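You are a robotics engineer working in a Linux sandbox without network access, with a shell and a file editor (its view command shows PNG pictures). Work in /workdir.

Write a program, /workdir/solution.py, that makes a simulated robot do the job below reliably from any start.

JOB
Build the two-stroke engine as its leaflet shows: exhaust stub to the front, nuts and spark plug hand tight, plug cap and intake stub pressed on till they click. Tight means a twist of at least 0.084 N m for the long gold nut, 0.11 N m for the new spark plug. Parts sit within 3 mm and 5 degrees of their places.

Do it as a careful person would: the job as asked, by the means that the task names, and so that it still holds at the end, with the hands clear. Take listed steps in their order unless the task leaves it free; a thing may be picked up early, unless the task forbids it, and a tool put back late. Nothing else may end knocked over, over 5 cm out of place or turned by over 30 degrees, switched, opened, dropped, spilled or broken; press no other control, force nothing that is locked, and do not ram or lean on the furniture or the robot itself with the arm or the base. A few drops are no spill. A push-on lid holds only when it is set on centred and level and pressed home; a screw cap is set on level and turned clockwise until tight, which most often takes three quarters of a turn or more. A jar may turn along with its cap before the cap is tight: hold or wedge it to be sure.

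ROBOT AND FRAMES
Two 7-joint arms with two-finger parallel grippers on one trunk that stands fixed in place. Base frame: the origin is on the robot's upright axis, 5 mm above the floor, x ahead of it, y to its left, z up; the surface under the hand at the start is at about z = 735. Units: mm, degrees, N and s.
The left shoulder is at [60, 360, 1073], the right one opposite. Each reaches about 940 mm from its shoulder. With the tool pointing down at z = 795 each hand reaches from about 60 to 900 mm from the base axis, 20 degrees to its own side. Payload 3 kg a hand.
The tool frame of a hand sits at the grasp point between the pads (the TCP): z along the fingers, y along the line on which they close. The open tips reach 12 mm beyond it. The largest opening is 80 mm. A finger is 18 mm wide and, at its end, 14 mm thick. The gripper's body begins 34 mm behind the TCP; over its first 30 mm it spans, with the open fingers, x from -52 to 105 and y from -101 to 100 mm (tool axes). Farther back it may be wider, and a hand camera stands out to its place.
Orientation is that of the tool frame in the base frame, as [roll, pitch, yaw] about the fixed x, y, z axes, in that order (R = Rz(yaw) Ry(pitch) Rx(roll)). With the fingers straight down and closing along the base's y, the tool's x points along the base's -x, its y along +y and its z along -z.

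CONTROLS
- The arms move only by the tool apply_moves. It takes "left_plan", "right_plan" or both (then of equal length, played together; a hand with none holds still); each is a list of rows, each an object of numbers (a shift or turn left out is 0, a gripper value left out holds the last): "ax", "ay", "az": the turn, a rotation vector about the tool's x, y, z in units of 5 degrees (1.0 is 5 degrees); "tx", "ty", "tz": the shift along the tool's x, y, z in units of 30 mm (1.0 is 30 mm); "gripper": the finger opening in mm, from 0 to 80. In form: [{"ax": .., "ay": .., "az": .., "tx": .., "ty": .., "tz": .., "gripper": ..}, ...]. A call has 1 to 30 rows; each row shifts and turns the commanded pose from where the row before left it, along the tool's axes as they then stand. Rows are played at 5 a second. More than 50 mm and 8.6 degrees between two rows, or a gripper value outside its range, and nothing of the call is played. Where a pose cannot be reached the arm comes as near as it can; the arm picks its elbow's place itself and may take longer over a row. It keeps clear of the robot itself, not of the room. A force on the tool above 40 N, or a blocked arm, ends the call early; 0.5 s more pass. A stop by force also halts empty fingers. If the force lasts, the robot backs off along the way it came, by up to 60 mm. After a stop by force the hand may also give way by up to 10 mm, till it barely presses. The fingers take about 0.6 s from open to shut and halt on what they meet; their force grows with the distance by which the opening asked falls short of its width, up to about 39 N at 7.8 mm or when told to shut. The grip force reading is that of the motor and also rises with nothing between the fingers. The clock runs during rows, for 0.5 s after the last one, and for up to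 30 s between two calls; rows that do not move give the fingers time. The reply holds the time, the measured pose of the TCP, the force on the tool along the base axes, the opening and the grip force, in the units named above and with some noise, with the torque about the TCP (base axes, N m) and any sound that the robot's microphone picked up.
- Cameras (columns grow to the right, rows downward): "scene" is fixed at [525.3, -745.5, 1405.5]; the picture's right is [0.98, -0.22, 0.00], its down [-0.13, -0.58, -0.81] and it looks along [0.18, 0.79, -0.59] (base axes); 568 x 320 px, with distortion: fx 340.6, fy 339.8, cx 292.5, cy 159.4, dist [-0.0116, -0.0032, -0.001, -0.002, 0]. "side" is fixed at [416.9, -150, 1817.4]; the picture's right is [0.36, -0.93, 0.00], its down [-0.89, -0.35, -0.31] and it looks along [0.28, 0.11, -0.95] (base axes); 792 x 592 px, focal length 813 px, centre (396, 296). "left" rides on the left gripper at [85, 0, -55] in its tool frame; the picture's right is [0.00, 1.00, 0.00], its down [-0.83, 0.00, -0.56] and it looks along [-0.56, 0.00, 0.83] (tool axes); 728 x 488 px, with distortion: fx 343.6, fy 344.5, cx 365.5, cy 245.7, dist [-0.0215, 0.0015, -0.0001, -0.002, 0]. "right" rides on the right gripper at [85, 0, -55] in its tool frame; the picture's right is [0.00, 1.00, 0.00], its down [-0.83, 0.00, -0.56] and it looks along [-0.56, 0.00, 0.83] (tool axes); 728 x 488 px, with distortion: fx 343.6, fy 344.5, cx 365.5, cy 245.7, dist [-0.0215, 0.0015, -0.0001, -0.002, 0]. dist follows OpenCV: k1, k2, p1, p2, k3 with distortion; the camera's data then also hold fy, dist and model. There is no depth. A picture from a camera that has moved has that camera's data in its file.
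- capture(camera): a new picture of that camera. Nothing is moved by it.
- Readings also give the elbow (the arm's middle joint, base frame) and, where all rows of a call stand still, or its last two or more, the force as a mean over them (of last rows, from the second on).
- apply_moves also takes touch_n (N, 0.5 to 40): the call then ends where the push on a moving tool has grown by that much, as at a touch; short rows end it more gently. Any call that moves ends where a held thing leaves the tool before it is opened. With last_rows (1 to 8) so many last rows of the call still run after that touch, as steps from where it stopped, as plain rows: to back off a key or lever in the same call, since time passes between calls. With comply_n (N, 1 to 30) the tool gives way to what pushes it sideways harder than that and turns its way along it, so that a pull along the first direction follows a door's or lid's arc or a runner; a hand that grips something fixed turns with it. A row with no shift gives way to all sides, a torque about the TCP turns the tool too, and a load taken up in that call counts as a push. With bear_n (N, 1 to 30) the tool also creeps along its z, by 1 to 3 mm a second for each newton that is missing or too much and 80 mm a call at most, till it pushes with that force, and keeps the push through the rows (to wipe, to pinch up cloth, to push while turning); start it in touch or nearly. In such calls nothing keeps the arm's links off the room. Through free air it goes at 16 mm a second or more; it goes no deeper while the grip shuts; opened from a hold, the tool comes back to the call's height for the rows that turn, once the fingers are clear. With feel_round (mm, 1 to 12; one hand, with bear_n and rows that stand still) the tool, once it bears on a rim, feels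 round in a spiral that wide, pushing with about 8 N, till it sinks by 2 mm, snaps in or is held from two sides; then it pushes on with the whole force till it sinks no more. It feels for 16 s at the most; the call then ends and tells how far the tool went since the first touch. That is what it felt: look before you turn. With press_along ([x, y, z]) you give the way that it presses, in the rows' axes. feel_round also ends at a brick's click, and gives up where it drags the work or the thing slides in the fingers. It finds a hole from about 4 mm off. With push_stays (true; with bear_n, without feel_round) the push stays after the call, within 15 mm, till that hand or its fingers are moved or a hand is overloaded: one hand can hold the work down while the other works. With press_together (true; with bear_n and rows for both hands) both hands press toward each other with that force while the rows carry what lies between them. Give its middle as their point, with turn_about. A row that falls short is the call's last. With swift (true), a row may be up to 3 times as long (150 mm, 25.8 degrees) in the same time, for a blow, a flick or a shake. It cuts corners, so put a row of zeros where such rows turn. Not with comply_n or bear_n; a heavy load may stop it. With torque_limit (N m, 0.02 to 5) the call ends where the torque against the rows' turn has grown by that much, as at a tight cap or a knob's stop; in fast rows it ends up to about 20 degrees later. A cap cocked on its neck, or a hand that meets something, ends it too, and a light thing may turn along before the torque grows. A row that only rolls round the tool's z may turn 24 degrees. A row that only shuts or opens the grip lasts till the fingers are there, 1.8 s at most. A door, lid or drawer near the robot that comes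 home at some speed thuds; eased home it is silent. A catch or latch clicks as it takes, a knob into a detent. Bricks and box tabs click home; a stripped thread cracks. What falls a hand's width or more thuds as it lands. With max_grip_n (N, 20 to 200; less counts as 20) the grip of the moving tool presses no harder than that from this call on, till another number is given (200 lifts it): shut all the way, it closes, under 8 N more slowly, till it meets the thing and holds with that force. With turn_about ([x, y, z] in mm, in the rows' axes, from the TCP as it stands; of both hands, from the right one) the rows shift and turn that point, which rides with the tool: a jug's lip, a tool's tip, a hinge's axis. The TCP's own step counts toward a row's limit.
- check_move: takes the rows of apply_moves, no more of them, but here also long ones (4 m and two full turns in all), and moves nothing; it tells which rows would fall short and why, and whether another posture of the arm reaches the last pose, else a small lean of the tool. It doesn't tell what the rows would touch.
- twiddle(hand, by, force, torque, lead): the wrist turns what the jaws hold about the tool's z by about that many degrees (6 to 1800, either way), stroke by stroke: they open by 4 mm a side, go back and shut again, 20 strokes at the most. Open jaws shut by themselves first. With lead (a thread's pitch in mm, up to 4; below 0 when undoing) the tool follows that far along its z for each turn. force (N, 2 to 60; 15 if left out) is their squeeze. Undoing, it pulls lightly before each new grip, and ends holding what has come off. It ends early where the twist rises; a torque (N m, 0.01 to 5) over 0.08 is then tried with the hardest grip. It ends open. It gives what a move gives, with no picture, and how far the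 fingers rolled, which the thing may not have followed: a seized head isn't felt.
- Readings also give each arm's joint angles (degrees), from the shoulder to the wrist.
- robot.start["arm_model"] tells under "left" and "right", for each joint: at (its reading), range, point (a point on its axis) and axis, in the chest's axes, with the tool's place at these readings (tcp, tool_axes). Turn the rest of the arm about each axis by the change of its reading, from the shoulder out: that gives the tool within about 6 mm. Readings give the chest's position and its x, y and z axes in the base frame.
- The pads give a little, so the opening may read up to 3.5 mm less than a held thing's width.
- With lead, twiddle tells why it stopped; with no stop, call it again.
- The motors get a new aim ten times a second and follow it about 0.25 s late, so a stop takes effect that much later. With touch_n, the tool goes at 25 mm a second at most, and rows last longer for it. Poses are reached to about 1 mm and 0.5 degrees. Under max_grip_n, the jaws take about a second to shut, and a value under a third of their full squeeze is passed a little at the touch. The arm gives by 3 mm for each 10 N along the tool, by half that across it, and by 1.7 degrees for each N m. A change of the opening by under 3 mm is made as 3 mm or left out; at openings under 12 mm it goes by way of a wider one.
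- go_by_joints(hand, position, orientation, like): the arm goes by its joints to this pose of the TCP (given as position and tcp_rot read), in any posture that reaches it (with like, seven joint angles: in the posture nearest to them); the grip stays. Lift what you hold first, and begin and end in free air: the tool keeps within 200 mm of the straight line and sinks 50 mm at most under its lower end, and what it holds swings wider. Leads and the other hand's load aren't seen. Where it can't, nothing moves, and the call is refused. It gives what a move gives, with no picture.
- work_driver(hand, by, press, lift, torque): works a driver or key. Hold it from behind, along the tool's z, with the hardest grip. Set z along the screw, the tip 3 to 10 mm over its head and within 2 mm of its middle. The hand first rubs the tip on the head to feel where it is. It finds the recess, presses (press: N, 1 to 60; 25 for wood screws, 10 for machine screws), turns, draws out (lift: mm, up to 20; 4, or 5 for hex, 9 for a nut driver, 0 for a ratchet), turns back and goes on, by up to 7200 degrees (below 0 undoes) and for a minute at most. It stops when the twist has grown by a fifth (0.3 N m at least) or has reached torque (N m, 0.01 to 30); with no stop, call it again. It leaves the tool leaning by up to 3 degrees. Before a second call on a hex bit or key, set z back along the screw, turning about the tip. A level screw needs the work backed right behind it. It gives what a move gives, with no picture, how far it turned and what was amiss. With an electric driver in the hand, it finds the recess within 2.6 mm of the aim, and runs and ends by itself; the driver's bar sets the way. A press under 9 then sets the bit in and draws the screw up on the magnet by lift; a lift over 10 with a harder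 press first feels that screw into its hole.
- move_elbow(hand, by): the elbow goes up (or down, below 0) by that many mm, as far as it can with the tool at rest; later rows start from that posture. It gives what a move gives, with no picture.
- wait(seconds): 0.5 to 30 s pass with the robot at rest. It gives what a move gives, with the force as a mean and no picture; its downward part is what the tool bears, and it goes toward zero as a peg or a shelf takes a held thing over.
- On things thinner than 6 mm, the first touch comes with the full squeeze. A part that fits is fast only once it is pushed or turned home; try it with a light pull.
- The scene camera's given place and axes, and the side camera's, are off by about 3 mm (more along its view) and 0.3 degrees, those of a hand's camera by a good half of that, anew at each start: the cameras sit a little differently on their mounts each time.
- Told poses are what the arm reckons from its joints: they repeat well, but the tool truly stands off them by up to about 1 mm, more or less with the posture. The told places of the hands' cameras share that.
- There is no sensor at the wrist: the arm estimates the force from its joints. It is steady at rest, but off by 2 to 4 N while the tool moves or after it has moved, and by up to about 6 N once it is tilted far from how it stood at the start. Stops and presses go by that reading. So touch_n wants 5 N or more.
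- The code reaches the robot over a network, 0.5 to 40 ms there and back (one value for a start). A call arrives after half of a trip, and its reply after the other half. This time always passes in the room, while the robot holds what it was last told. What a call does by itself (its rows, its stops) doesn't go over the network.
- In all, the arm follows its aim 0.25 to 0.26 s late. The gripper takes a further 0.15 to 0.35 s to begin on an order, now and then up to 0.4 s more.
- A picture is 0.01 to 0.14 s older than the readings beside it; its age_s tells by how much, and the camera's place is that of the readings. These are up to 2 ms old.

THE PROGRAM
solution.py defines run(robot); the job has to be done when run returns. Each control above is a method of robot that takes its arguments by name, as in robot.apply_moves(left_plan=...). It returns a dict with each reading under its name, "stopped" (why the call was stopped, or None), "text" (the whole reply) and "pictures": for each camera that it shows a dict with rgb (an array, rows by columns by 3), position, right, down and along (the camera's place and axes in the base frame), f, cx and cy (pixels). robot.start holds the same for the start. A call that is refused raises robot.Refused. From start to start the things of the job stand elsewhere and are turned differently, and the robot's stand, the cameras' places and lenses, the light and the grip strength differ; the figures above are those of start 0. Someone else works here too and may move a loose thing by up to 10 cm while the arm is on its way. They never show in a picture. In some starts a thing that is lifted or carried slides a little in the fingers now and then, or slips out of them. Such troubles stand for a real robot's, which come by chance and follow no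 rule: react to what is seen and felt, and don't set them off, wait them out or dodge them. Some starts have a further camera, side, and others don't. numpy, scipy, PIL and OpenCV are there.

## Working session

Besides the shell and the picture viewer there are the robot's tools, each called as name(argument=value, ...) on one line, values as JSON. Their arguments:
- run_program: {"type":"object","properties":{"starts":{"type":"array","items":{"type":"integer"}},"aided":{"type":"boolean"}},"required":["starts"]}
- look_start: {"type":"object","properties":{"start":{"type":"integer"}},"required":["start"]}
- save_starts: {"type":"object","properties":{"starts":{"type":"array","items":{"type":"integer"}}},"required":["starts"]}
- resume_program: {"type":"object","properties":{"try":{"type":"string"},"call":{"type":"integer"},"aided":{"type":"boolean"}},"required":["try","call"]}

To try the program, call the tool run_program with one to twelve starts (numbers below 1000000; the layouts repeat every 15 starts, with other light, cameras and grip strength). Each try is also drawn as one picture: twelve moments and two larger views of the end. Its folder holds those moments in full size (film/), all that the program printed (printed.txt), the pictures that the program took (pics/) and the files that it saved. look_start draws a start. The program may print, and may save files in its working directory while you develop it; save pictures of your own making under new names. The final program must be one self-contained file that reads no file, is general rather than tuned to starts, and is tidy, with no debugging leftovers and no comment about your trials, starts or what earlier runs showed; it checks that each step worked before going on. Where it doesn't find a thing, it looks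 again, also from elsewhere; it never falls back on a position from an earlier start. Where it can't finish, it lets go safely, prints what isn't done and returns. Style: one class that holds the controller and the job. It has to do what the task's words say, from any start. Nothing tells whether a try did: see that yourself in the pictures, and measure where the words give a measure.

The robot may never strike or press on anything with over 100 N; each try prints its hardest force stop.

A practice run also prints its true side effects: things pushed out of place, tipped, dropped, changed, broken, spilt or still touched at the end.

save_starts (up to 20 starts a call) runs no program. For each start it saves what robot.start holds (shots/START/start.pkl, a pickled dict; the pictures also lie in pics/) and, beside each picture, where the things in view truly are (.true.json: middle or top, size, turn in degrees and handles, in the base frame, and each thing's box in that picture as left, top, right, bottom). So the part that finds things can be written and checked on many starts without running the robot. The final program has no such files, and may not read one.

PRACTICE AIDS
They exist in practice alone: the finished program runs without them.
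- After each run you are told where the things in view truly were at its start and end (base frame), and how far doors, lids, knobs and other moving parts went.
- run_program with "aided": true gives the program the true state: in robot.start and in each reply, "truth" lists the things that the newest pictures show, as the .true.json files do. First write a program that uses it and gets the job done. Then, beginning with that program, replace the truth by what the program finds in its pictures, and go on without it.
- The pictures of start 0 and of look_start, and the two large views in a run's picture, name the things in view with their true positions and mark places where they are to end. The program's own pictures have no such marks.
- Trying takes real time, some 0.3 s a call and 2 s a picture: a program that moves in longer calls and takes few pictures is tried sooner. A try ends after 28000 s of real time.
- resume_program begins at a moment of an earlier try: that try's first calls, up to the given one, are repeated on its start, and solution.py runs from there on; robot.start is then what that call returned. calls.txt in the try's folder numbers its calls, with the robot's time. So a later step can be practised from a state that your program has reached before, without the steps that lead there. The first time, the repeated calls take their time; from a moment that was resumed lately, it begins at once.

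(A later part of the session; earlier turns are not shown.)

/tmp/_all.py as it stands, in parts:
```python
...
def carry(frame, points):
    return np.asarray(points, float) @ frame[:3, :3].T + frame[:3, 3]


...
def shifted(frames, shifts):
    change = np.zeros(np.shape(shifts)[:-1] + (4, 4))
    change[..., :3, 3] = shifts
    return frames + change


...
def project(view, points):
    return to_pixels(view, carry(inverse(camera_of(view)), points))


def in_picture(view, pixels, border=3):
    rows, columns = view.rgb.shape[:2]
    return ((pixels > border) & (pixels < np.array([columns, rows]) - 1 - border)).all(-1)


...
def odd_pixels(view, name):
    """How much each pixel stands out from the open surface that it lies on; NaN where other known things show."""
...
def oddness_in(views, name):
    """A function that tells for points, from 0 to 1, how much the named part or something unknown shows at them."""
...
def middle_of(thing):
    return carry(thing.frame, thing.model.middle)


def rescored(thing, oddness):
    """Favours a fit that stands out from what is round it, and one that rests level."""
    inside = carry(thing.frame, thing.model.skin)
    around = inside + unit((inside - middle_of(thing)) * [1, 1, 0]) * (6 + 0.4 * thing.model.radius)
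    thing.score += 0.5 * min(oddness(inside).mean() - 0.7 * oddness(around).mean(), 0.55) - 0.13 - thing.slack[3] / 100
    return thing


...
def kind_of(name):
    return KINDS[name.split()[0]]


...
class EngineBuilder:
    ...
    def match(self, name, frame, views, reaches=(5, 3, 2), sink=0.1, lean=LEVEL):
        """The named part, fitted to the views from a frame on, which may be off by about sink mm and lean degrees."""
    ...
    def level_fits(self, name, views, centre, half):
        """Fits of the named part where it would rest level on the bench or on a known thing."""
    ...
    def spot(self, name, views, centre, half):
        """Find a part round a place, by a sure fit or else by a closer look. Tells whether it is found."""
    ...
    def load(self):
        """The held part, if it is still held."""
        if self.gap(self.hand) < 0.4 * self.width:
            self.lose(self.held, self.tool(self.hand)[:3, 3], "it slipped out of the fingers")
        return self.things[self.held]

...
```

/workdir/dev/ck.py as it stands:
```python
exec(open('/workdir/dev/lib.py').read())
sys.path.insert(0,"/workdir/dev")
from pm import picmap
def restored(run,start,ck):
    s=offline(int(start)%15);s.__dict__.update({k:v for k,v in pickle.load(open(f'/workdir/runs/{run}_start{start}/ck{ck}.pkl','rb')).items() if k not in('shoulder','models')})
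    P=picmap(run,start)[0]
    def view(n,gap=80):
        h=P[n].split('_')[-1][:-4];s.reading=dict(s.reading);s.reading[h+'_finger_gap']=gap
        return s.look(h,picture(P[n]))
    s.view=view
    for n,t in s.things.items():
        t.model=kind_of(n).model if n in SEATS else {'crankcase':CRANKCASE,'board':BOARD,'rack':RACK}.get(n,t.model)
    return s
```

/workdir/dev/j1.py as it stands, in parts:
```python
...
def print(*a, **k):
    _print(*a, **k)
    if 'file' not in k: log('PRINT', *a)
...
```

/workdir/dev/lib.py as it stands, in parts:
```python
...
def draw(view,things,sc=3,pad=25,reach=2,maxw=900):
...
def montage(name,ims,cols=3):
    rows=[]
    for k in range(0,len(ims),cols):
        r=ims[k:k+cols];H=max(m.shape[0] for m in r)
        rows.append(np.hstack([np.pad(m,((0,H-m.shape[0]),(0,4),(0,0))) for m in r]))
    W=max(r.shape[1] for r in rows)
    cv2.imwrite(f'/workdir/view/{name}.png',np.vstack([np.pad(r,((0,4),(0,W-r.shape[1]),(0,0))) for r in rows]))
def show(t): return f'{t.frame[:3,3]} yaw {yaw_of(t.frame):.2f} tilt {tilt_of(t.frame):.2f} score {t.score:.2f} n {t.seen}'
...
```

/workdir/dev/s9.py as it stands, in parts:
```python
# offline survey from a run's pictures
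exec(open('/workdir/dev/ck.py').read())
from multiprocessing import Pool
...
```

```bash
cd /workdir && cat src/30_vision.py
```

```text
# ------------------------------------------------------------------ vision

FLOORS = ("bench", "crankcase", "board", "rack")    # the things with a wide, plain top on which a part may land


def make_view(picture, mount):
    """A picture with its camera. The told place is corrected by the camera's mount and by the arm's own error."""
    told = np.eye(4)
    u, _, vt = np.linalg.svd(np.array([picture["right"], picture["down"], picture["along"]], float).T)
    told[:3, :3], told[:3, 3] = u @ vt, picture["position"]
    rgb = np.asarray(picture["rgb"], np.uint8)
    return Record(rgb=rgb, smooth=cv2.GaussianBlur(rgb.astype(np.float32), (0, 0), 0.6), told=told, mount=mount,
                  sway=guess(None, np.eye(4), [0.35, 0.35, 0.35, 0.04, 0.04, 0.04]),
                  focal=np.array([picture["f"], picture.get("fy", picture["f"])], float),
                  centre=np.array([picture["cx"], picture["cy"]], float) - 0.5,
                  dist=np.array(picture.get("dist", np.zeros(5)), float), blockers=[])


def camera_of(view):
    return view.told @ view.mount.frame @ view.sway.frame


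def to_pixels(view, seen):
    """Pixels of points that are given in the camera's frame."""
    depth = np.maximum(seen[..., 2], 1.0)
    x, y = np.clip(seen[..., 0] / depth, -1.8, 1.8), np.clip(seen[..., 1] / depth, -1.8, 1.8)
    k1, k2, p1, p2, k3 = view.dist
    r2 = x * x + y * y
    radial = 1 + r2 * (k1 + r2 * (k2 + r2 * k3))
    bent = np.stack([x * radial + 2 * p1 * x * y + p2 * (r2 + 2 * x * x),
                     y * radial + p1 * (r2 + 2 * y * y) + 2 * p2 * x * y], -1)
    return bent * view.focal + view.centre


def project(view, points):
    return to_pixels(view, carry(inverse(camera_of(view)), points))


def in_picture(view, pixels, border=3):
    rows, columns = view.rgb.shape[:2]
    return ((pixels > border) & (pixels < np.array([columns, rows]) - 1 - border)).all(-1)


def sample(image, pixels):
    pixels = pixels.astype(np.float32)
    return cv2.remap(image, pixels[..., 0], pixels[..., 1], cv2.INTER_LINEAR, borderMode=cv2.BORDER_REPLICATE)


def blocked(view, points, but=()):
    """Which points lie behind the fingers or behind a thing that stood there when the picture was taken."""
    hidden = np.zeros(len(points), bool)
    eye = camera_of(view)[:3, 3]
    rays = unit(points - eye)
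    for name, model, frame in view.blockers:
        if name in but:
            continue
        towards = carry(frame, model.middle) - eye
        near = towards @ towards - (rays @ towards) ** 2 < (model.radius + 1) ** 2
        if near.any():
            back = inverse(frame)
            hidden[near] |= hidden_by(model.solids, carry(back, points[near]), carry(back, eye),
                                      0.6 if name == "fingers" else -0.4)
    return hidden


def frame_in(view, thing):
    """Where a thing was in the room for a view; a held thing's frame is kept relative to the tool."""
    return view.tool @ thing.frame if thing.held else thing.frame


def visible_edges(view, thing):
    """The thing's edge points that show in a view, with their pixels and the picture's edge normals."""
    frame = frame_in(view, thing)
    to_camera = inverse(camera_of(view)) @ frame
    eye = inverse(to_camera)[:3, 3]
    points, tangents = edges_from(thing.model, eye)
    pixels = to_pixels(view, carry(to_camera, points))
    keep = in_picture(view, pixels) & (np.abs((unit(points - eye) * tangents).sum(1)) < 0.97)
    keep[keep] = ~hidden_by(thing.model.solids, points[keep], eye)
    keep[keep] = ~blocked(view, carry(frame, points[keep]), but=thing.names)
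    points, pixels = points[keep], pixels[keep]
    along = unit(to_pixels(view, carry(to_camera, points + 0.05 * tangents[keep])) - pixels)
    return points, pixels, np.c_[-along[:, 1], along[:, 0]]


def find_edges(view, thing, reach):
    """For each visible edge point, the three strongest picture edges within reach pixels across it."""
    points, pixels, normals = visible_edges(view, thing)
    if len(points) < 6:
        return None
    steps = np.arange(-reach - 1.5, reach + 1.6, 0.5)
    across = pixels[:, None] + steps[:, None] * normals[:, None]
    along = np.c_[normals[:, 1], -normals[:, 0]][:, None]
    lanes = np.sqrt([sample(view.smooth, across + k * along) + 30 for k in (-1.0, 0.0, 1.0)])
    slope = 24 * np.sqrt(((lanes[:, :, 2:] - lanes[:, :, :-2]).mean(0) ** 2).mean(2))
    askew = 12 * np.sqrt(((lanes[2] - lanes[0]) ** 2).mean(2))[:, 2:-2]
    before, middle, after = slope[:, :-2], slope[:, 1:-1], slope[:, 2:]
    peaks = np.where((middle > before) & (middle >= after) & (middle > np.maximum(EDGE_FLOOR, 1.7 * askew)), middle, 0)
    peaks[peaks < 0.35 * maximum_filter1d(peaks, 11, axis=1)] = 0
    exact = steps[2:-2] + 0.25 * (after - before) / np.maximum(2 * middle - before - after, 1e-6)
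    best = np.argsort(-peaks, 1)[:, :3]
    strength = np.take_along_axis(peaks, best, 1)
    offsets = np.where(strength > 0, np.take_along_axis(exact, best, 1), 1e3)
    return Record(view=view, thing=thing, points=points, pixels=pixels, normals=normals,
                  offsets=offsets, trust=strength / (strength + 2 * EDGE_FLOOR))


def edge_terms(match, scale):
    """Misses in pixels, their weights, and their derivatives by the thing's pose and by the camera's mount."""
    to_camera = inverse(camera_of(match.view)) @ frame_in(match.view, match.thing)
    seen = carry(to_camera, match.points)
    moved = ((to_pixels(match.view, seen) - match.pixels) * match.normals).sum(1)
    misses = match.offsets - moved[:, None]
    weights = match.trust / (1 + (misses / scale) ** 2) ** 2
    rows, choice = np.arange(len(seen)), weights.argmax(1)
    pull = match.normals * match.view.focal / seen[:, 2:]
    pull = np.c_[pull, -(pull * seen[:, :2]).sum(1) / seen[:, 2]]
    local = pull @ to_camera[:3, :3]
    return (misses[rows, choice], weights[rows, choice],
            np.c_[local, np.radians(np.cross(match.points, local))],
            -np.c_[pull, np.radians(np.cross(seen, pull))])


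def fit(things, views, reaches=(6, 3, 2), mounts=()):
    """Slide the things (and the given camera mounts) till their edges lie on the pictures' edges.

    Each is drawn toward its `expected` frame within its `slack` (mm and degrees, along its `axes`).
    Sets each thing's `score`: the share of its visible edges that was found.
    """
    unknowns = list(things) + list(mounts)
    column = {id(item): 6 * i for i, item in enumerate(unknowns)}
    matches = []
    for reach in reaches:
        matches = [m for view in views for thing in things if (m := find_edges(view, thing, reach))]
        for scale in np.geomspace(reach * 0.8, max(0.8, reach * 0.3), 5):
            normal, right = np.zeros((6 * len(unknowns),) * 2), np.zeros(6 * len(unknowns))
            for match in matches:
                misses, weights, by_thing, by_mount = edge_terms(match, scale)
                slots = column[id(match.thing)] + np.arange(6)
                for mount in (match.view.mount, match.view.sway):
                    if id(mount) in column:
                        slots = np.r_[slots, column[id(mount)] + np.arange(6)]
                        by_thing = np.c_[by_thing, by_mount]
                weighted = by_thing.T * weights / PIXEL_NOISE ** 2
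                normal[np.ix_(slots, slots)] += weighted @ by_thing
                right[slots] += weighted @ misses
            for item in unknowns:
                slots = column[id(item)] + np.arange(6)
                off = inverse(item.axes) @ inverse(item.expected) @ item.frame @ item.axes
                turn, lever = item.axes[:3, :3].T, np.radians(np.cross(item.axes[:3, 3], np.eye(3)))
                change = np.block([[turn, turn @ lever], [0 * turn, turn]]) / item.slack[:, None]
                normal[np.ix_(slots, slots)] += change.T @ change
                right[slots] -= change.T @ (np.r_[off[:3, 3], rotvec(off)] / item.slack)
            steps = np.linalg.solve(normal, right).reshape(-1, 6)
            for item, step in zip(unknowns, steps):
                item.frame = item.frame @ twist(step[:3], step[3:])
    for thing in things:
        found = [np.clip(2 - np.abs(edge_terms(m, 0.8)[0]) / 0.8, 0, 1) for m in matches if m.thing is thing]
        thing.seen = sum(map(len, found))
        thing.score = np.concatenate(found).mean() if found else 0.0


def colour_of(view, frame, radius, name):
    """The logarithms of the colour on a circle, a flat ring's thickness over a frame; NaN if that is hidden."""
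    rim = outline(hole(AXIS, radius, 0), radius / 6)[0]
    points = carry(frame, np.c_[rim, np.full(len(rim), 2.2)])
    points = points[in_picture(view, project(view, points)) & ~blocked(view, points, [name])]
    if len(points) < 6:
        return np.full(3, np.nan)
    return np.log(np.median(sample(view.smooth, project(view, points)[None])[0], 0) + 8)


def odd_pixels(view, name):
    """How much each pixel stands out from the open surface that it lies on; NaN where other known things show."""
    surfaces = np.zeros(view.rgb.shape[:2], np.uint8)
    blocks = [(carry(frame, points), FLOORS.index(other) if i == 0 and other in FLOORS else None)
              for other, model, frame in view.blockers if other != name for i, points in enumerate(model.skins)]
    for points, floor in sorted(blocks, key=lambda block: block[0][:, 2].max()):
        for value, some in [(255, points)] + [(floor, points[points[:, 2] > points[:, 2].max() - 1])] * bool(floor):
            cv2.fillConvexPoly(surfaces, cv2.convexHull(np.round(project(view, some)).astype(np.int32)), value)
    surfaces[cv2.morphologyEx(surfaces, cv2.MORPH_GRADIENT, np.ones((5, 5))) > 0] = 255
    colours, odd = np.log(view.smooth + 12), np.full(surfaces.shape, np.nan)
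    for surface in (surfaces == value for value in np.unique(surfaces[surfaces < 255])):
        usual = overall = np.median(colours[surface], 0)
        for size in (121, 61, 61):
            change = colours - usual
            change = np.abs(change.mean(2)) / 0.45 + np.ptp(change, axis=2) / 0.2
            weights = surface / (1 + change ** 2)
            usual = ((cv2.blur(colours * weights[..., None], (size, size)) + 1e-4 * overall)
                     / (cv2.blur(weights, (size, size)) + 1e-4)[..., None])
        odd[surface] = np.clip(change[surface] - 0.5, 0, 1)
    return odd


def oddness_in(views, name):
    """A function that tells for points, from 0 to 1, how much the named part or something unknown shows at them."""
    maps = [np.pad(odd_pixels(view, name), 1, constant_values=np.nan) for view in views]

    def oddness(points):
        pixels = [np.clip(project(view, points) + 1.5, 0, np.array(odd.shape[::-1]) - 1).astype(int)
                  for view, odd in zip(views, maps)]
        values = np.array([odd[at[..., 1], at[..., 0]] for odd, at in zip(maps, pixels)])
        return (np.nansum(values, 0) + 0.06) / (np.isfinite(values).sum(0) + 0.4)

    return oddness


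def guess(model, frame, slack, names=(), held=False, axes=None):
    """A thing, or a camera mount, that is thought to be at a frame, give or take the slack."""
    return Record(model=model, frame=frame, expected=frame, slack=np.array(slack, float), names=names, held=held,
                  axes=np.eye(4) if axes is None else axes, score=0.0, seen=0)


def resting(model, frame, slack, names=()):
    """A guess whose slack runs along the room's axes, about the thing's middle."""
    return guess(model, frame, slack, names, axes=inverse(frame) @ twist(carry(frame, model.middle)))


def merit_of(thing):
    return thing.score * thing.seen / (thing.seen + 30)


def middle_of(thing):
    return carry(thing.frame, thing.model.middle)


def rescored(thing, oddness):
    """Favours a fit that stands out from what is round it, and one that rests level."""
    inside = carry(thing.frame, thing.model.skin)
    around = inside + unit((inside - middle_of(thing)) * [1, 1, 0]) * (6 + 0.4 * thing.model.radius)
    thing.score += 0.5 * min(oddness(inside).mean() - 0.7 * oddness(around).mean(), 0.55) - 0.13 - thing.slack[3] / 100
    return thing


def best_apart(things, count):
    """So many of the best fits, each at a place of its own."""
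    best = []
    for thing in sorted(things, key=merit_of, reverse=True):
        if all(norm(middle_of(thing) - middle_of(other)) > thing.model.radius / 2 for other in best):
            best.append(thing)
    return best[:count]


def best_views(views, thing, count):
    """The views that show a thing from nearest by and most from above."""
    middle, ranked = carry(thing.frame, thing.model.middle), []
    for view in views:
        ray = view.told[:3, 3] - middle
        before = middle + unit(ray) * (thing.model.radius + 3)
        if in_picture(view, project(view, middle), 12) and not blocked(view, before[None], thing.names)[0]:
            ranked.append((norm(ray) / (0.5 + unit(ray)[2]), view))
    return [view for _, view in sorted(ranked, key=lambda entry: entry[0])[:count]]


def edge_field(views, grid, height):
    """The views' edges on a level grid, as mean vectors of their doubled direction."""
    total, count = np.zeros(grid.shape, np.float32), np.full(grid.shape[:2] + (1,), 0.5, np.float32)
    rough = np.dstack([cv2.resize(grid, None, fx=0.125, fy=0.125), np.full(np.array(grid.shape[:2]) // 8, height)])
    for view in views:
        pixels = project(view, rough)
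        shown = in_picture(view, pixels) & (unit(view.told[:3, 3] - rough)[..., 2] > 0.45)
        shown[shown] = ~blocked(view, rough[shown])
        if not shown.any():
            continue
        pixels = cv2.resize(pixels.astype(np.float32), None, fx=8, fy=8)
        shown = cv2.resize(shown.astype(np.float32), None, fx=8, fy=8)[..., None]
        flat = cv2.GaussianBlur(np.sqrt(sample(view.rgb, pixels) + np.float32(30)), (0, 0), 0.7)
        gx, gy = cv2.Scharr(flat, -1, 1, 0, scale=0.43), cv2.Scharr(flat, -1, 0, 1, scale=0.43)
        xx, yy, xy = (cv2.transform(product, np.ones((1, 3))) for product in (gx * gx, gy * gy, gx * gy))
        floor = 2 * EDGE_FLOOR ** 2 + 0.3 * cv2.blur(xx + yy, (5, 5))
        total += np.dstack([xx - yy, 2 * xy]) * (shown / (xx + yy + floor)[..., None])
        count += shown
    return total / count


def sightings(model, frames, views, centre, half, cell, most):
    """The likeliest poses of a shape within half mm of a centre: one of the frames, shifted level."""
    xs, ys = (middle + cell * np.arange(-8 * int(reach / cell / 8 + 2), 8 * int(reach / cell / 8 + 2))
              for middle, reach in zip(centre, np.add(half, model.radius)))
    grid = np.dstack(np.meshgrid(xs, ys))
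    fields, size = {}, int((model.radius + norm(model.middle)) / cell) + 2
    best, which = np.zeros(grid.shape[:2], np.float32), np.zeros(grid.shape[:2], int)
    for index, frame in enumerate(frames):
        eye = carry(inverse(frame), frame[:3, 3] + 3000 * UP)
        points, tangents = edges_from(model, eye)
        tangents = tangents @ frame[:3, :3].T
        keep = (np.abs(tangents[:, 2]) < 0.8) & ~hidden_by(model.solids, points, eye)
        levels = np.round(carry(frame, points)[:, 2] / 3)
        keep &= (levels[:, None] == levels[keep]).mean(1) > 0.07
        points, levels, (tx, ty) = carry(frame, points[keep]), levels[keep], unit(tangents[keep, :2]).T
        facing = (ty - 1j * tx) ** 2
        lengthwise = (facing * facing.sum().conjugate()).real > 0
        cells, scores = np.round(points[:, 1::-1] / cell).astype(int) + size, []
        for group in (lengthwise == value for value in np.unique(lengthwise)):
            scores.append(np.zeros(grid.shape[:2], np.float32))
            for level in np.unique(levels[group]):
                if level not in fields:
                    fields[level] = cv2.split(edge_field(views, grid, points[levels == level, 2].mean()))
                chosen = group & (levels == level)
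                for field, weights in zip(fields[level], (facing.real, facing.imag)):
                    kernel = np.zeros((2 * size + 1,) * 2, np.float32)
                    np.add.at(kernel, tuple(cells[chosen].T), weights[chosen] / group.sum())
                    scores[-1] += cv2.filter2D(field, -1, kernel, borderType=cv2.BORDER_CONSTANT)
        score = np.sqrt(np.maximum(scores[0], 0) * np.maximum(scores[-1], 0))
        which[score > best] = index
        best = np.maximum(best, score)
    peaks = (best == cv2.dilate(best, np.ones((7, 7)))) & (best > 0.1) & (np.abs(grid - centre) <= half).all(2)
    order = np.argsort(-best[peaks])[:most]
    return [(score, shifted(frames[index], (*place, 0)))
            for score, index, place in zip(best[peaks][order], which[peaks][order], grid[peaks][order])]
```

```bash
cd /workdir && cat dev/lib.py dev/crop.py dev/pm.py; grep -n "capture" runs/031_start1/calls.txt | awk '$1+0>170 && $1+0<270' | head -50 | cut -c1-80
```

```text
import glob,json,sys,os,pickle
_src=''.join(open(f).read() for f in sorted(glob.glob('/workdir/src/*.py')))
open('/tmp/_all.py','w').write(_src)
exec(compile(_src,'/tmp/_all.py','exec'))
np.set_printoptions(precision=2,suppress=True,linewidth=180)
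CAM_IN_TOOL=np.array([[0,-0.828,-0.5607,85],[1,0,0,0],[0,-0.5607,0.828,-55],[0,0,0,1.]])
def new_mount(): return guess(None,np.eye(4),[2,2,3,.25,.25,.25])
def loadview(path,mounts,gap=80):
    p=json.load(open(path.replace('.png','.json')));p['rgb']=cv2.imread(path)[:,:,::-1].copy()
    key=(path.split('/pics')[0],path.split('_')[-1][:-4])
    v=make_view(p,mounts.setdefault(key,new_mount()));v.path=path
    if key[1] in('left','right'):
        v.tool=v.told@inverse(CAM_IN_TOOL); v.blockers.append(('fingers',fingers_at(gap),v.tool))
    return v
def draw(view,things,sc=3,pad=25,reach=2,maxw=900):
    ms=[m for t in things if (m:=find_edges(view,t,reach))]
    if not ms: return np.zeros((10,10,3),np.uint8)
    px=np.vstack([m.pixels for m in ms]);H,W=view.rgb.shape[:2]
    x0,y0=np.maximum(px.min(0)-pad,0).astype(int);x1,y1=np.minimum(px.max(0)+pad,[W,H]).astype(int)
    sc=min(sc,maxw/max(x1-x0,y1-y0))
    im=cv2.resize(view.rgb[y0:y1,x0:x1,::-1],None,fx=sc,fy=sc,interpolation=cv2.INTER_CUBIC)
    im=(255*(im/255.)**0.75).astype(np.uint8)
    for m in ms:
        ok=np.abs(edge_terms(m,0.8)[0])<0.8
        for p,o in zip(m.pixels,ok):
            cv2.circle(im,tuple(np.round((((p-[x0,y0]+.5)*sc-.5)*8)).astype(int)),9,(0,255,0) if o else (255,0,255),-1,cv2.LINE_AA,3)
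    return im[::-1,::-1].copy()
def montage(name,ims,cols=3):
    rows=[]
    for k in range(0,len(ims),cols):
        r=ims[k:k+cols];H=max(m.shape[0] for m in r)
        rows.append(np.hstack([np.pad(m,((0,H-m.shape[0]),(0,4),(0,0))) for m in r]))
    W=max(r.shape[1] for r in rows)
    cv2.imwrite(f'/workdir/view/{name}.png',np.vstack([np.pad(r,((0,4),(0,W-r.shape[1]),(0,0))) for r in rows]))
def show(t): return f'{t.frame[:3,3]} yaw {yaw_of(t.frame):.2f} tilt {tilt_of(t.frame):.2f} score {t.score:.2f} n {t.seen}'
def fitdims(build,dims,free,thing,views,reaches=(3,2,2),mounts=(),others=()):
    """joint refinement of the pose and of the free dimensions"""
    for reach in reaches:
      for it in range(3):
        thing.model=build(Record(**dims))
        fit([thing]+list(others),views,(reach,),mounts)
        n=len(free)+6;A=np.diag(np.r_[1/thing.slack**2,np.ones(len(free))*0.3]);b=np.zeros(n)
        alts=[build(Record(**{**dims,k:dims[k]+1e-4})) for k in free]
        for v in views:
            m=find_edges(v,thing,reach)
            if not m: continue
            miss,w,J,_=edge_terms(m,max(0.8,reach*0.4))
            eye=inverse(inverse(camera_of(v))@frame_in(v,thing))[:3,3]
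            P=edges_from(thing.model,eye)[0]
            idx=np.argmin(((m.points[:,None]-P[None])**2).sum(2),1)
            D=[]
            for a in alts:
                Q=edges_from(a,eye)[0]
                D.append(((Q-P)[idx]*J[:,:3]).sum(1)/1e-4 if Q.shape==P.shape else 0*miss)
            J=np.c_[J,np.array(D).T];A+=(J.T*w*4)@J;b+=(J.T*w*4)@miss
        s=np.linalg.solve(A,b);thing.frame=thing.frame@twist(s[:3],s[3:6])
        for k,d in zip(free,s[6:]): dims[k]+=float(d)
    thing.model=build(Record(**dims));fit([thing]+list(others),views,(2,),mounts)
    print({k:round(float(dims[k]),2) for k in free}); print(show(thing))
import time
def rundir(i): return f'/workdir/runs/013_start{i}' if i<12 else f'/workdir/runs/014_start{i}'
def picture(path):
    p=json.load(open(path.replace('.png','.json')));p['rgb']=cv2.imread(path)[:,:,::-1].copy();return p
def offline(i):
    s=EngineBuilder(Record(start=pickle.load(open(f'/workdir/shots/{i}/start.pkl','rb'))));s.read_start()
    s.tour=lambda h:[s.look(h,picture(f)) for f in sorted(glob.glob(rundir(i)+f'/pics/*_{h}.png'))[1:]]
    s.truth=json.load(open(rundir(i)+'/truth.json'))
    return s
def calibrated(i):
    s=offline(i);things,s.mounts,sw=pickle.load(open(f'/tmp/cal{i}.pkl','rb'));s.things=things;s.bench=things['crankcase'].frame[2,3]
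    V=[s.look(h,s.robot.start['pictures'][h]) for h in HANDS]+s.tour('left')+s.tour('right')
    for v,w in zip(V,sw): v.sway=w
    return s,V
# crop.py NAME box scale cols files...
from pm import *
import sys,cv2,numpy as np,glob
name,box,sc,cols=sys.argv[1],eval(sys.argv[2]),float(sys.argv[3]),int(sys.argv[4]);ims=[]
for a in sys.argv[5:]:
    r,s,n=a.split(':')
    for k in n.split(','):
        f=picmap(r,s)[0][int(k)];im=cv2.imread(f)
        if box: im=im[box[1]:box[3],box[0]:box[2]]
        im=cv2.resize(im[::-1,::-1],None,fx=sc,fy=sc,interpolation=cv2.INTER_CUBIC if sc>1 else cv2.INTER_AREA);im=(255*(im/255.)**.75).astype(np.uint8);cv2.putText(im,f'{s}:{k}',(3,14),0,.5,(0,255,255),1);ims.append(im)
ims+=[0*ims[0]]*(-len(ims)%cols)
cv2.imwrite(f'/workdir/view/{name}.png',np.vstack([np.hstack(ims[i:i+cols]) for i in range(0,len(ims),cols)]))
import glob,os
def picmap(r,s):
    d=f'/workdir/runs/{r}_start{s}/'
    calls=[int(l.split()[0]) for l in open(d+'calls.txt') if 'capture' in l]
    pics=sorted((f for f in glob.glob(d+'pics/*.png') if '/000_' not in f),key=lambda f:int(os.path.basename(f).split('_')[0]))
    return dict(zip(calls[-len(pics):],pics)),len(calls),len(pics)
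174:174 289.3 s capture
179:179 296.6 s capture
182:182 301.2 s capture
185:185 304.8 s capture
188:188 319.5 s capture
191:191 322.8 s capture
195:195 328.2 s capture
198:198 331.8 s capture
201:201 336.5 s capture
204:204 342.3 s capture
207:207 346.2 s capture
210:210 350.8 s capture
215:215 360.9 s capture
218:218 365.6 s capture
221:221 368.9 s capture
224:224 373.3 s capture
228:228 379.0 s capture
231:231 382.4 s capture
234:234 386.2 s capture
240:240 395.4 s capture
243:243 398.6 s capture
246:246 402.0 s capture
250:250 408.5 s capture
253:253 412.5 s capture
256:256 416.2 s capture
259:259 420.1 s capture
265:265 459.8 s capture
268:268 464.5 s capture
```

```bash
cd /workdir && export OMP_NUM_THREADS=1 && cat > dev/g1.py <<'E'
exec(open('/workdir/dev/ck.py').read())
s=restored('031','1',176)
ims=[]
for n,pt in [(k,(639,-170,735)) for k in (179,182,185,188,191,195,198,201,204,207,210)]+[(k,(597,438,737)) for k in (265,268)]:
    v=s.view(n);p=project(v,np.array(pt,float))
    if not in_picture(v,p): print(n,'out');continue
    im=cv2.getRectSubPix(v.rgb[:,:,::-1].copy(),(70,70),tuple(map(float,p)))
    im=cv2.resize(im,None,fx=3,fy=3,interpolation=cv2.INTER_CUBIC);im=(255*(im/255.)**.75).astype(np.uint8)
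    cv2.putText(im,str(n),(3,14),0,.5,(0,255,255),1);ims.append(im)
montage('a',ims,5)
E
python3 dev/g1.py
```

```text
(no output)
```

View /workdir/view/a.png

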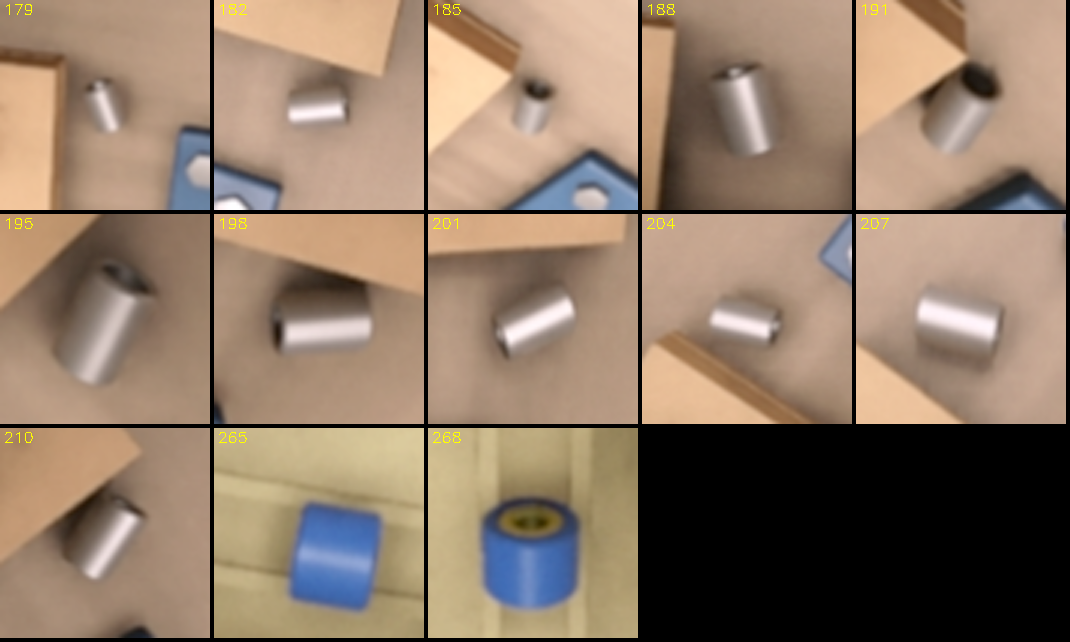

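```bash
cd /workdir && export OMP_NUM_THREADS=1 && cat > dev/g2.py <<'E'
exec(open('/workdir/dev/ck.py').read())
s=restored('031','1',176)
pairs=[(188,191),(195,198),(201,204),(207,210)]
def look_at(p,d,c,but=None):
    print('look_at',p);return [s.view(n) for n in pairs.pop(0)]
s.look_at=look_at
old=s.likeliest;ims=[]
def lk(name,fits,views,c,h,count):
    fits=list(fits)
    print(' in:',[show(t) for t in fits][:6])
    r=old(name,fits,views,c,h,count)
    for t in r: print('  out',middle_of(t),show(t),t.slack[3])
    if count==1 and r: ims.extend(draw(v,r,5,12) for v in views)
    return r
s.likeliest=lk
print(s.spot('dowel 2',[s.view(n) for n in (179,182,185)],s.missing['dowel 2'][:2],(190,190)))
montage('a',ims,4)
E
python3 dev/g2.py; cat dev/f0.py dev/f2.py
```

```text
 in: ['[ 705.87 -249.58  744.49] yaw -0.00 tilt 0.00 score 0.30 n 101', '[ 476.48 -154.19  763.57] yaw -0.00 tilt 0.00 score 0.21 n 287', '[684.72 -91.1  800.4 ] yaw -0.00 tilt 0.00 score 0.29 n 317', '[711.05  43.1  822.39] yaw 0.00 tilt 0.00 score 0.49 n 80', '[643.65 -41.72 822.41] yaw 0.00 tilt 0.00 score 0.37 n 212', '[ 633.57 -177.75  735.74] yaw 13.20 tilt 90.00 score 0.45 n 311']
  out [ 640.79 -175.71  735.74] [ 633.57 -177.75  735.74] yaw 13.20 tilt 90.00 score 0.53 n 311 0.02
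  out [ 678.61 -116.87  745.19] [ 671.6  -118.79  743.34] yaw 25.51 tilt 75.66 score 0.43 n 305 6.0
  out [682.91 -89.43 805.36] [684.26 -96.81 805.36] yaw 97.70 tilt 90.00 score 0.40 n 306 0.02
  out [ 708.28 -199.8   758.72] [ 708.52 -206.68  755.73] yaw 99.22 tilt 66.51 score 0.40 n 198 6.0
look_at [ 640.79 -175.71  735.74]
 in: ['[ 633.28 -177.19  735.71] yaw 18.95 tilt 90.00 score 0.38 n 180']
  out [ 640.37 -174.74  735.71] [ 633.28 -177.19  735.71] yaw 18.95 tilt 90.00 score 0.50 n 180 0.02
look_at [ 678.61 -116.87  745.19]
 in: ['[ 673.33 -113.37  735.35] yaw 25.23 tilt 71.15 score 0.17 n 121']
  out [ 684.37 -120.45  749.47] [ 677.42 -122.61  751.29] yaw 153.04 tilt 103.98 score 0.42 n 207 6.0
look_at [682.91 -89.43 805.36]
 in: ['[685.82 -95.24 805.31] yaw 90.65 tilt 90.00 score 0.27 n 200']
  out [ 718.5  -121.23  743.49] [ 717.94 -128.71  743.49] yaw -10.41 tilt 90.01 score 0.46 n 104 0.02
look_at [ 708.28 -199.8   758.72]
 in: ['[ 710.9  -206.36  753.77] yaw 98.91 tilt 70.98 score 0.45 n 190']
  out [ 710.25 -201.41  760.12] [ 710.67 -206.4   754.54] yaw 110.04 tilt 41.92 score 0.40 n 210 6.0
False
exec(open('/workdir/dev/ck.py').read())
def falls(*runs):
    F=[]
    for run in runs:
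      for d in sorted(glob.glob(f'/workdir/runs/{run}_start*')):
        st=d.split('start')[1];P=sorted(picmap(run,st)[0])
        for l in open(d+'/log.txt'):
            if m:=re.match(r'CHECKPOINT search (.*) call (\d+)',l):
                ck=int(m[2]);f=Record(run=run,st=st,name=m[1],ck=ck,far=[c for c in P if c>ck][:3],close=[],true=None,id=f'{m[1].split()[0]} {run[1:]}:{st}:{ck}',found=None);F.append(f)
            if m:=re.match(r'FALLEN .* true (.*) found (\[.*?\]|None)',l):
                T=eval(m[1]);f.true=T[0] if T else None;f.found=None if m[2]=='None' else np.array(m[2][1:-1].split(),float)
            if m:=re.match(r'CLOSE #(\d+)',l): f.close=[c for c in P if f.far[-1]<c<=int(m[1])][-2:]
    return F
def around(v,p,r,size=150,text='',things=()):
    c=project(v,np.array(p,float));k=size/2/(r*v.focal[0]/carry(inverse(v.told),p)[2])
    M=np.array([[-k,0,size/2+k*c[0]],[0,-k,size/2+k*c[1]]]);im=cv2.warpAffine(v.rgb[...,::-1].copy(),M,(size,size),flags=cv2.INTER_CUBIC);im=(255*(im/255.)**.75).astype(np.uint8)
    for t in things:
        if m:=find_edges(v,t,2):
            for q,o in zip(m.pixels,np.abs(edge_terms(m,.8)[0])<.8): cv2.circle(im,tuple(np.round((M@[*q,1])*8).astype(int)),5,(0,255,0) if o else (255,0,255),-1,cv2.LINE_AA,3)
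    cv2.putText(im,text,(2,11),0,.38,(0,255,255),1);return im
exec(open('/workdir/dev/f0.py').read())
from multiprocessing import Pool
def job(f):
    s=restored(f.run,f.st,f.ck);s.things={k:t for k,t in s.things.items()};part=kind_of(f.name);V=[s.view(c) for c in f.far];t0=time.time();mid=carry(f.frame,part.model.middle)
    tt=resting(part.model,f.frame,[1,1,1,1,1,1],(f.name,));v=best_views(V,tt,4)
    if not v: return '',True
    c=s.missing[f.name][:2];half=np.maximum(190,np.abs(mid[:2]-c)+20);D=lambda t:norm(middle_of(t)-mid);tol=max(6,part.model.radius/3)
    L=list(s.unclaimed(f.name,s.level_fits(f.name,V,c,half)));r=f'{f.id} z{mid[2]-s.bench:.0f} t{f.true[2]} {len(v)}v '
    for t in L:
        if t.score>SURE and t.seen>len(t.model.points) and abs(t.frame[2,2])>.9999: return r+f'SURE {t.score:.2f}@{D(t):.0f}',D(t)<3
    T=s.likeliest(f.name,L,V,c,half,4);r+=' '.join(f'{t.score:.2f}@{D(t):.0f}' for t in T);G=[t for t in T if D(t)<tol]
    if not G: return r+' MISS',False
    ok=G[0] is T[0] and T[0].score>.6
    if f.close:
        t=G[0];W=[s.view(k) for k in f.close];B=s.likeliest(f.name,[s.match(f.name,t.frame,W,(8,4,2),*t.slack[2:4])],W,middle_of(t)[:2],[t.model.radius+15]*2,1)
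        r+=' close '+' '.join(f'{t.score:.2f}@{D(t):.0f}' for t in B);ok=ok and bool(B) and B[0].score>.62 and D(B[0])<3
    return r+f' {time.time()-t0:.0f}s',ok
F=[f for f in pickle.load(open('/tmp/falls.pkl','rb')) if f.frame is not None and re.search(sys.argv[1],f.id)]
with Pool(2) as p: R=p.map(job,F,1)
print(len(R),sum(o for r,o in R))
for r,o in sorted(R):
    if not o: print(r)
```

View /workdir/view/a.png

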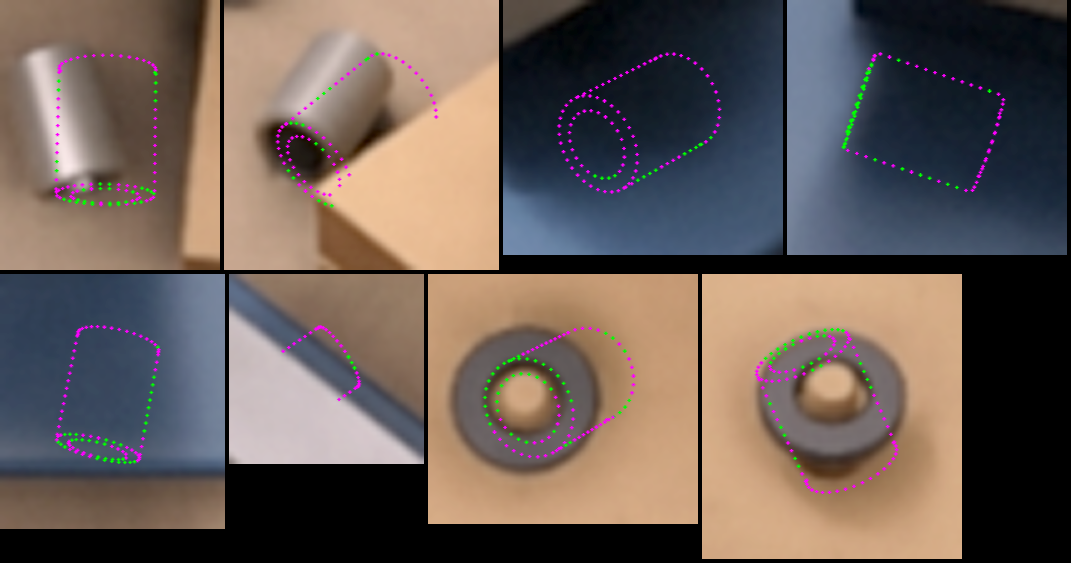

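```bash
cd /workdir && export OMP_NUM_THREADS=1 && cat > dev/g3.py <<'E'
exec(open('/workdir/dev/ck.py').read())
s=restored('031','1',176);name='dowel 2';part=kind_of(name);ims=[]
for ns in [(179,182,185),(188,191),(195,198),(201,204),(207,210)]:
    V=[s.view(n) for n in ns];R=[];t0=time.time()
    for r in part.rests[1][:15]:
        for dx,dy in product((-1,1),(-1,1)):
            f=shifted(r,np.r_[639+dx,-170+dy,s.bench]-carry(r,part.model.middle)*[1,1,0]);R.append(s.match(name,f,V,(4,2,2)))
    b=max(R,key=merit_of);print(ns,middle_of(b),show(b),time.time()-t0,rescored(b,oddness_in(V,name)).score)
    ims+=[draw(v,[b],4,12) for v in V]
    L=list(s.level_fits(name,V,np.array([640.8,-175.7]),[25,25]));print('   level',[(middle_of(t),round(t.score,2)) for t in L])
    for v in V[:1]:
        o=np.nan_to_num(odd_pixels(v,name),nan=.3);p=project(v,middle_of(b));ims.append(cv2.resize(np.dstack([cv2.getRectSubPix((o*255).astype(np.uint8),(60,60),tuple(map(float,p)))]*3),None,fx=3,fy=3)[::-1,::-1])
montage('a',ims,6)
E
python3 dev/g3.py
```

```text
(179, 182, 185) [ 638.49 -169.67  735.71] [ 632.33 -173.94  735.71] yaw -143.94 tilt 90.00 score 0.51 n 307 1.3519008159637451 0.6219079193837097
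   level [(array([ 640.79, -175.71,  735.74]), np.float64(0.45))]
(188, 191) [ 639.01 -169.43  735.69] [ 632.89 -173.77  735.69] yaw -138.34 tilt 90.00 score 0.60 n 206 0.9567394256591797 0.7066120018877013
   level [(array([ 639.32, -171.38,  735.69]), np.float64(0.51)), (array([ 641.16, -178.88,  735.69]), np.float64(0.41))]
(195, 198) [ 639.1  -169.78  735.79] [ 632.9  -174.    735.79] yaw -144.71 tilt 90.00 score 0.67 n 209 0.8898005485534668 0.8090748146468986
   level [(array([ 640.4 , -176.05,  735.69]), np.float64(0.29))]
(201, 204) [ 639.6  -169.85  735.72] [ 633.51 -174.22  735.72] yaw 36.53 tilt 90.00 score 0.55 n 198 1.1157183647155762 0.6628664597458549
   level [(array([ 637.64, -167.3 ,  735.69]), np.float64(0.45)), (array([ 653.53, -168.14,  735.69]), np.float64(0.42)), (array([ 636.79, -178.75,  735.69]), np.float64(0.31)), (array([ 636.68, -192.83,  749.72]), np.float64(0.36)), (array([ 638.71, -190.29,  749.75]), np.float64(0.21))]
(207, 210) [ 639.22 -169.95  735.72] [ 633.46 -174.76  735.72] yaw 45.06 tilt 90.00 score 0.63 n 199 1.0284247398376465 0.7396170244235758
   level [(array([ 640.85, -172.32,  735.7 ]), np.float64(0.53)), (array([ 644.24, -175.83,  735.69]), np.float64(0.37)), (array([ 639.45, -168.9 ,  735.69]), np.float64(0.45)), (array([ 641.76, -180.12,  749.77]), np.float64(0.36)), (array([ 637.37, -191.32,  749.76]), np.float64(0.18))]
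```

View /workdir/view/a.png

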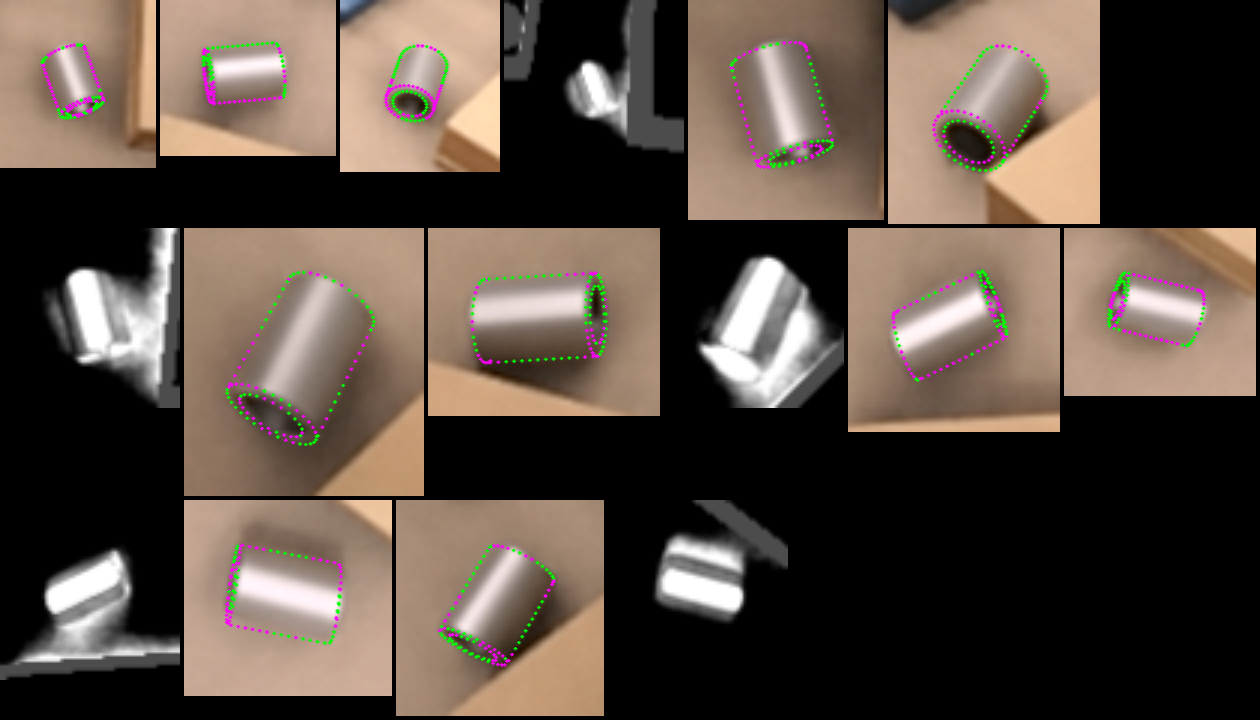

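```bash
cd /workdir && python3 - <<'E'
import json,collections
c=collections.defaultdict(list)
for i in range(15):
    d=f'/workdir/runs/013_start{i}' if i<12 else f'/workdir/runs/014_start{i}'
    for t in json.load(open(d+'/truth.json')): c[t['name']].append(i)
for k,v in c.items():
    print(k,len(v),end='; ')
E
ls /tmp/falls.pkl; cat dev/ed.py
```

```text
green base gasket 15; copper head gasket 15; finned cylinder barrel 15; small finned head 15; hollow dowel 30; thick black washer 60; reed valve 15; long gold nut 60; new spark plug 15; /tmp/falls.pkl
def sub(f,a,b):
    f='/workdir/'+f;s=open(f).read(); assert a in s,(f,a); open(f,'w').write(s.replace(a,b,1))
def cut(f,a,b,new):
    f='/workdir/'+f;s=open(f).read(); i=s.index(a); j=s.index(b,i) if b else len(s); open(f,'w').write(s[:i]+new+s[j:])
```

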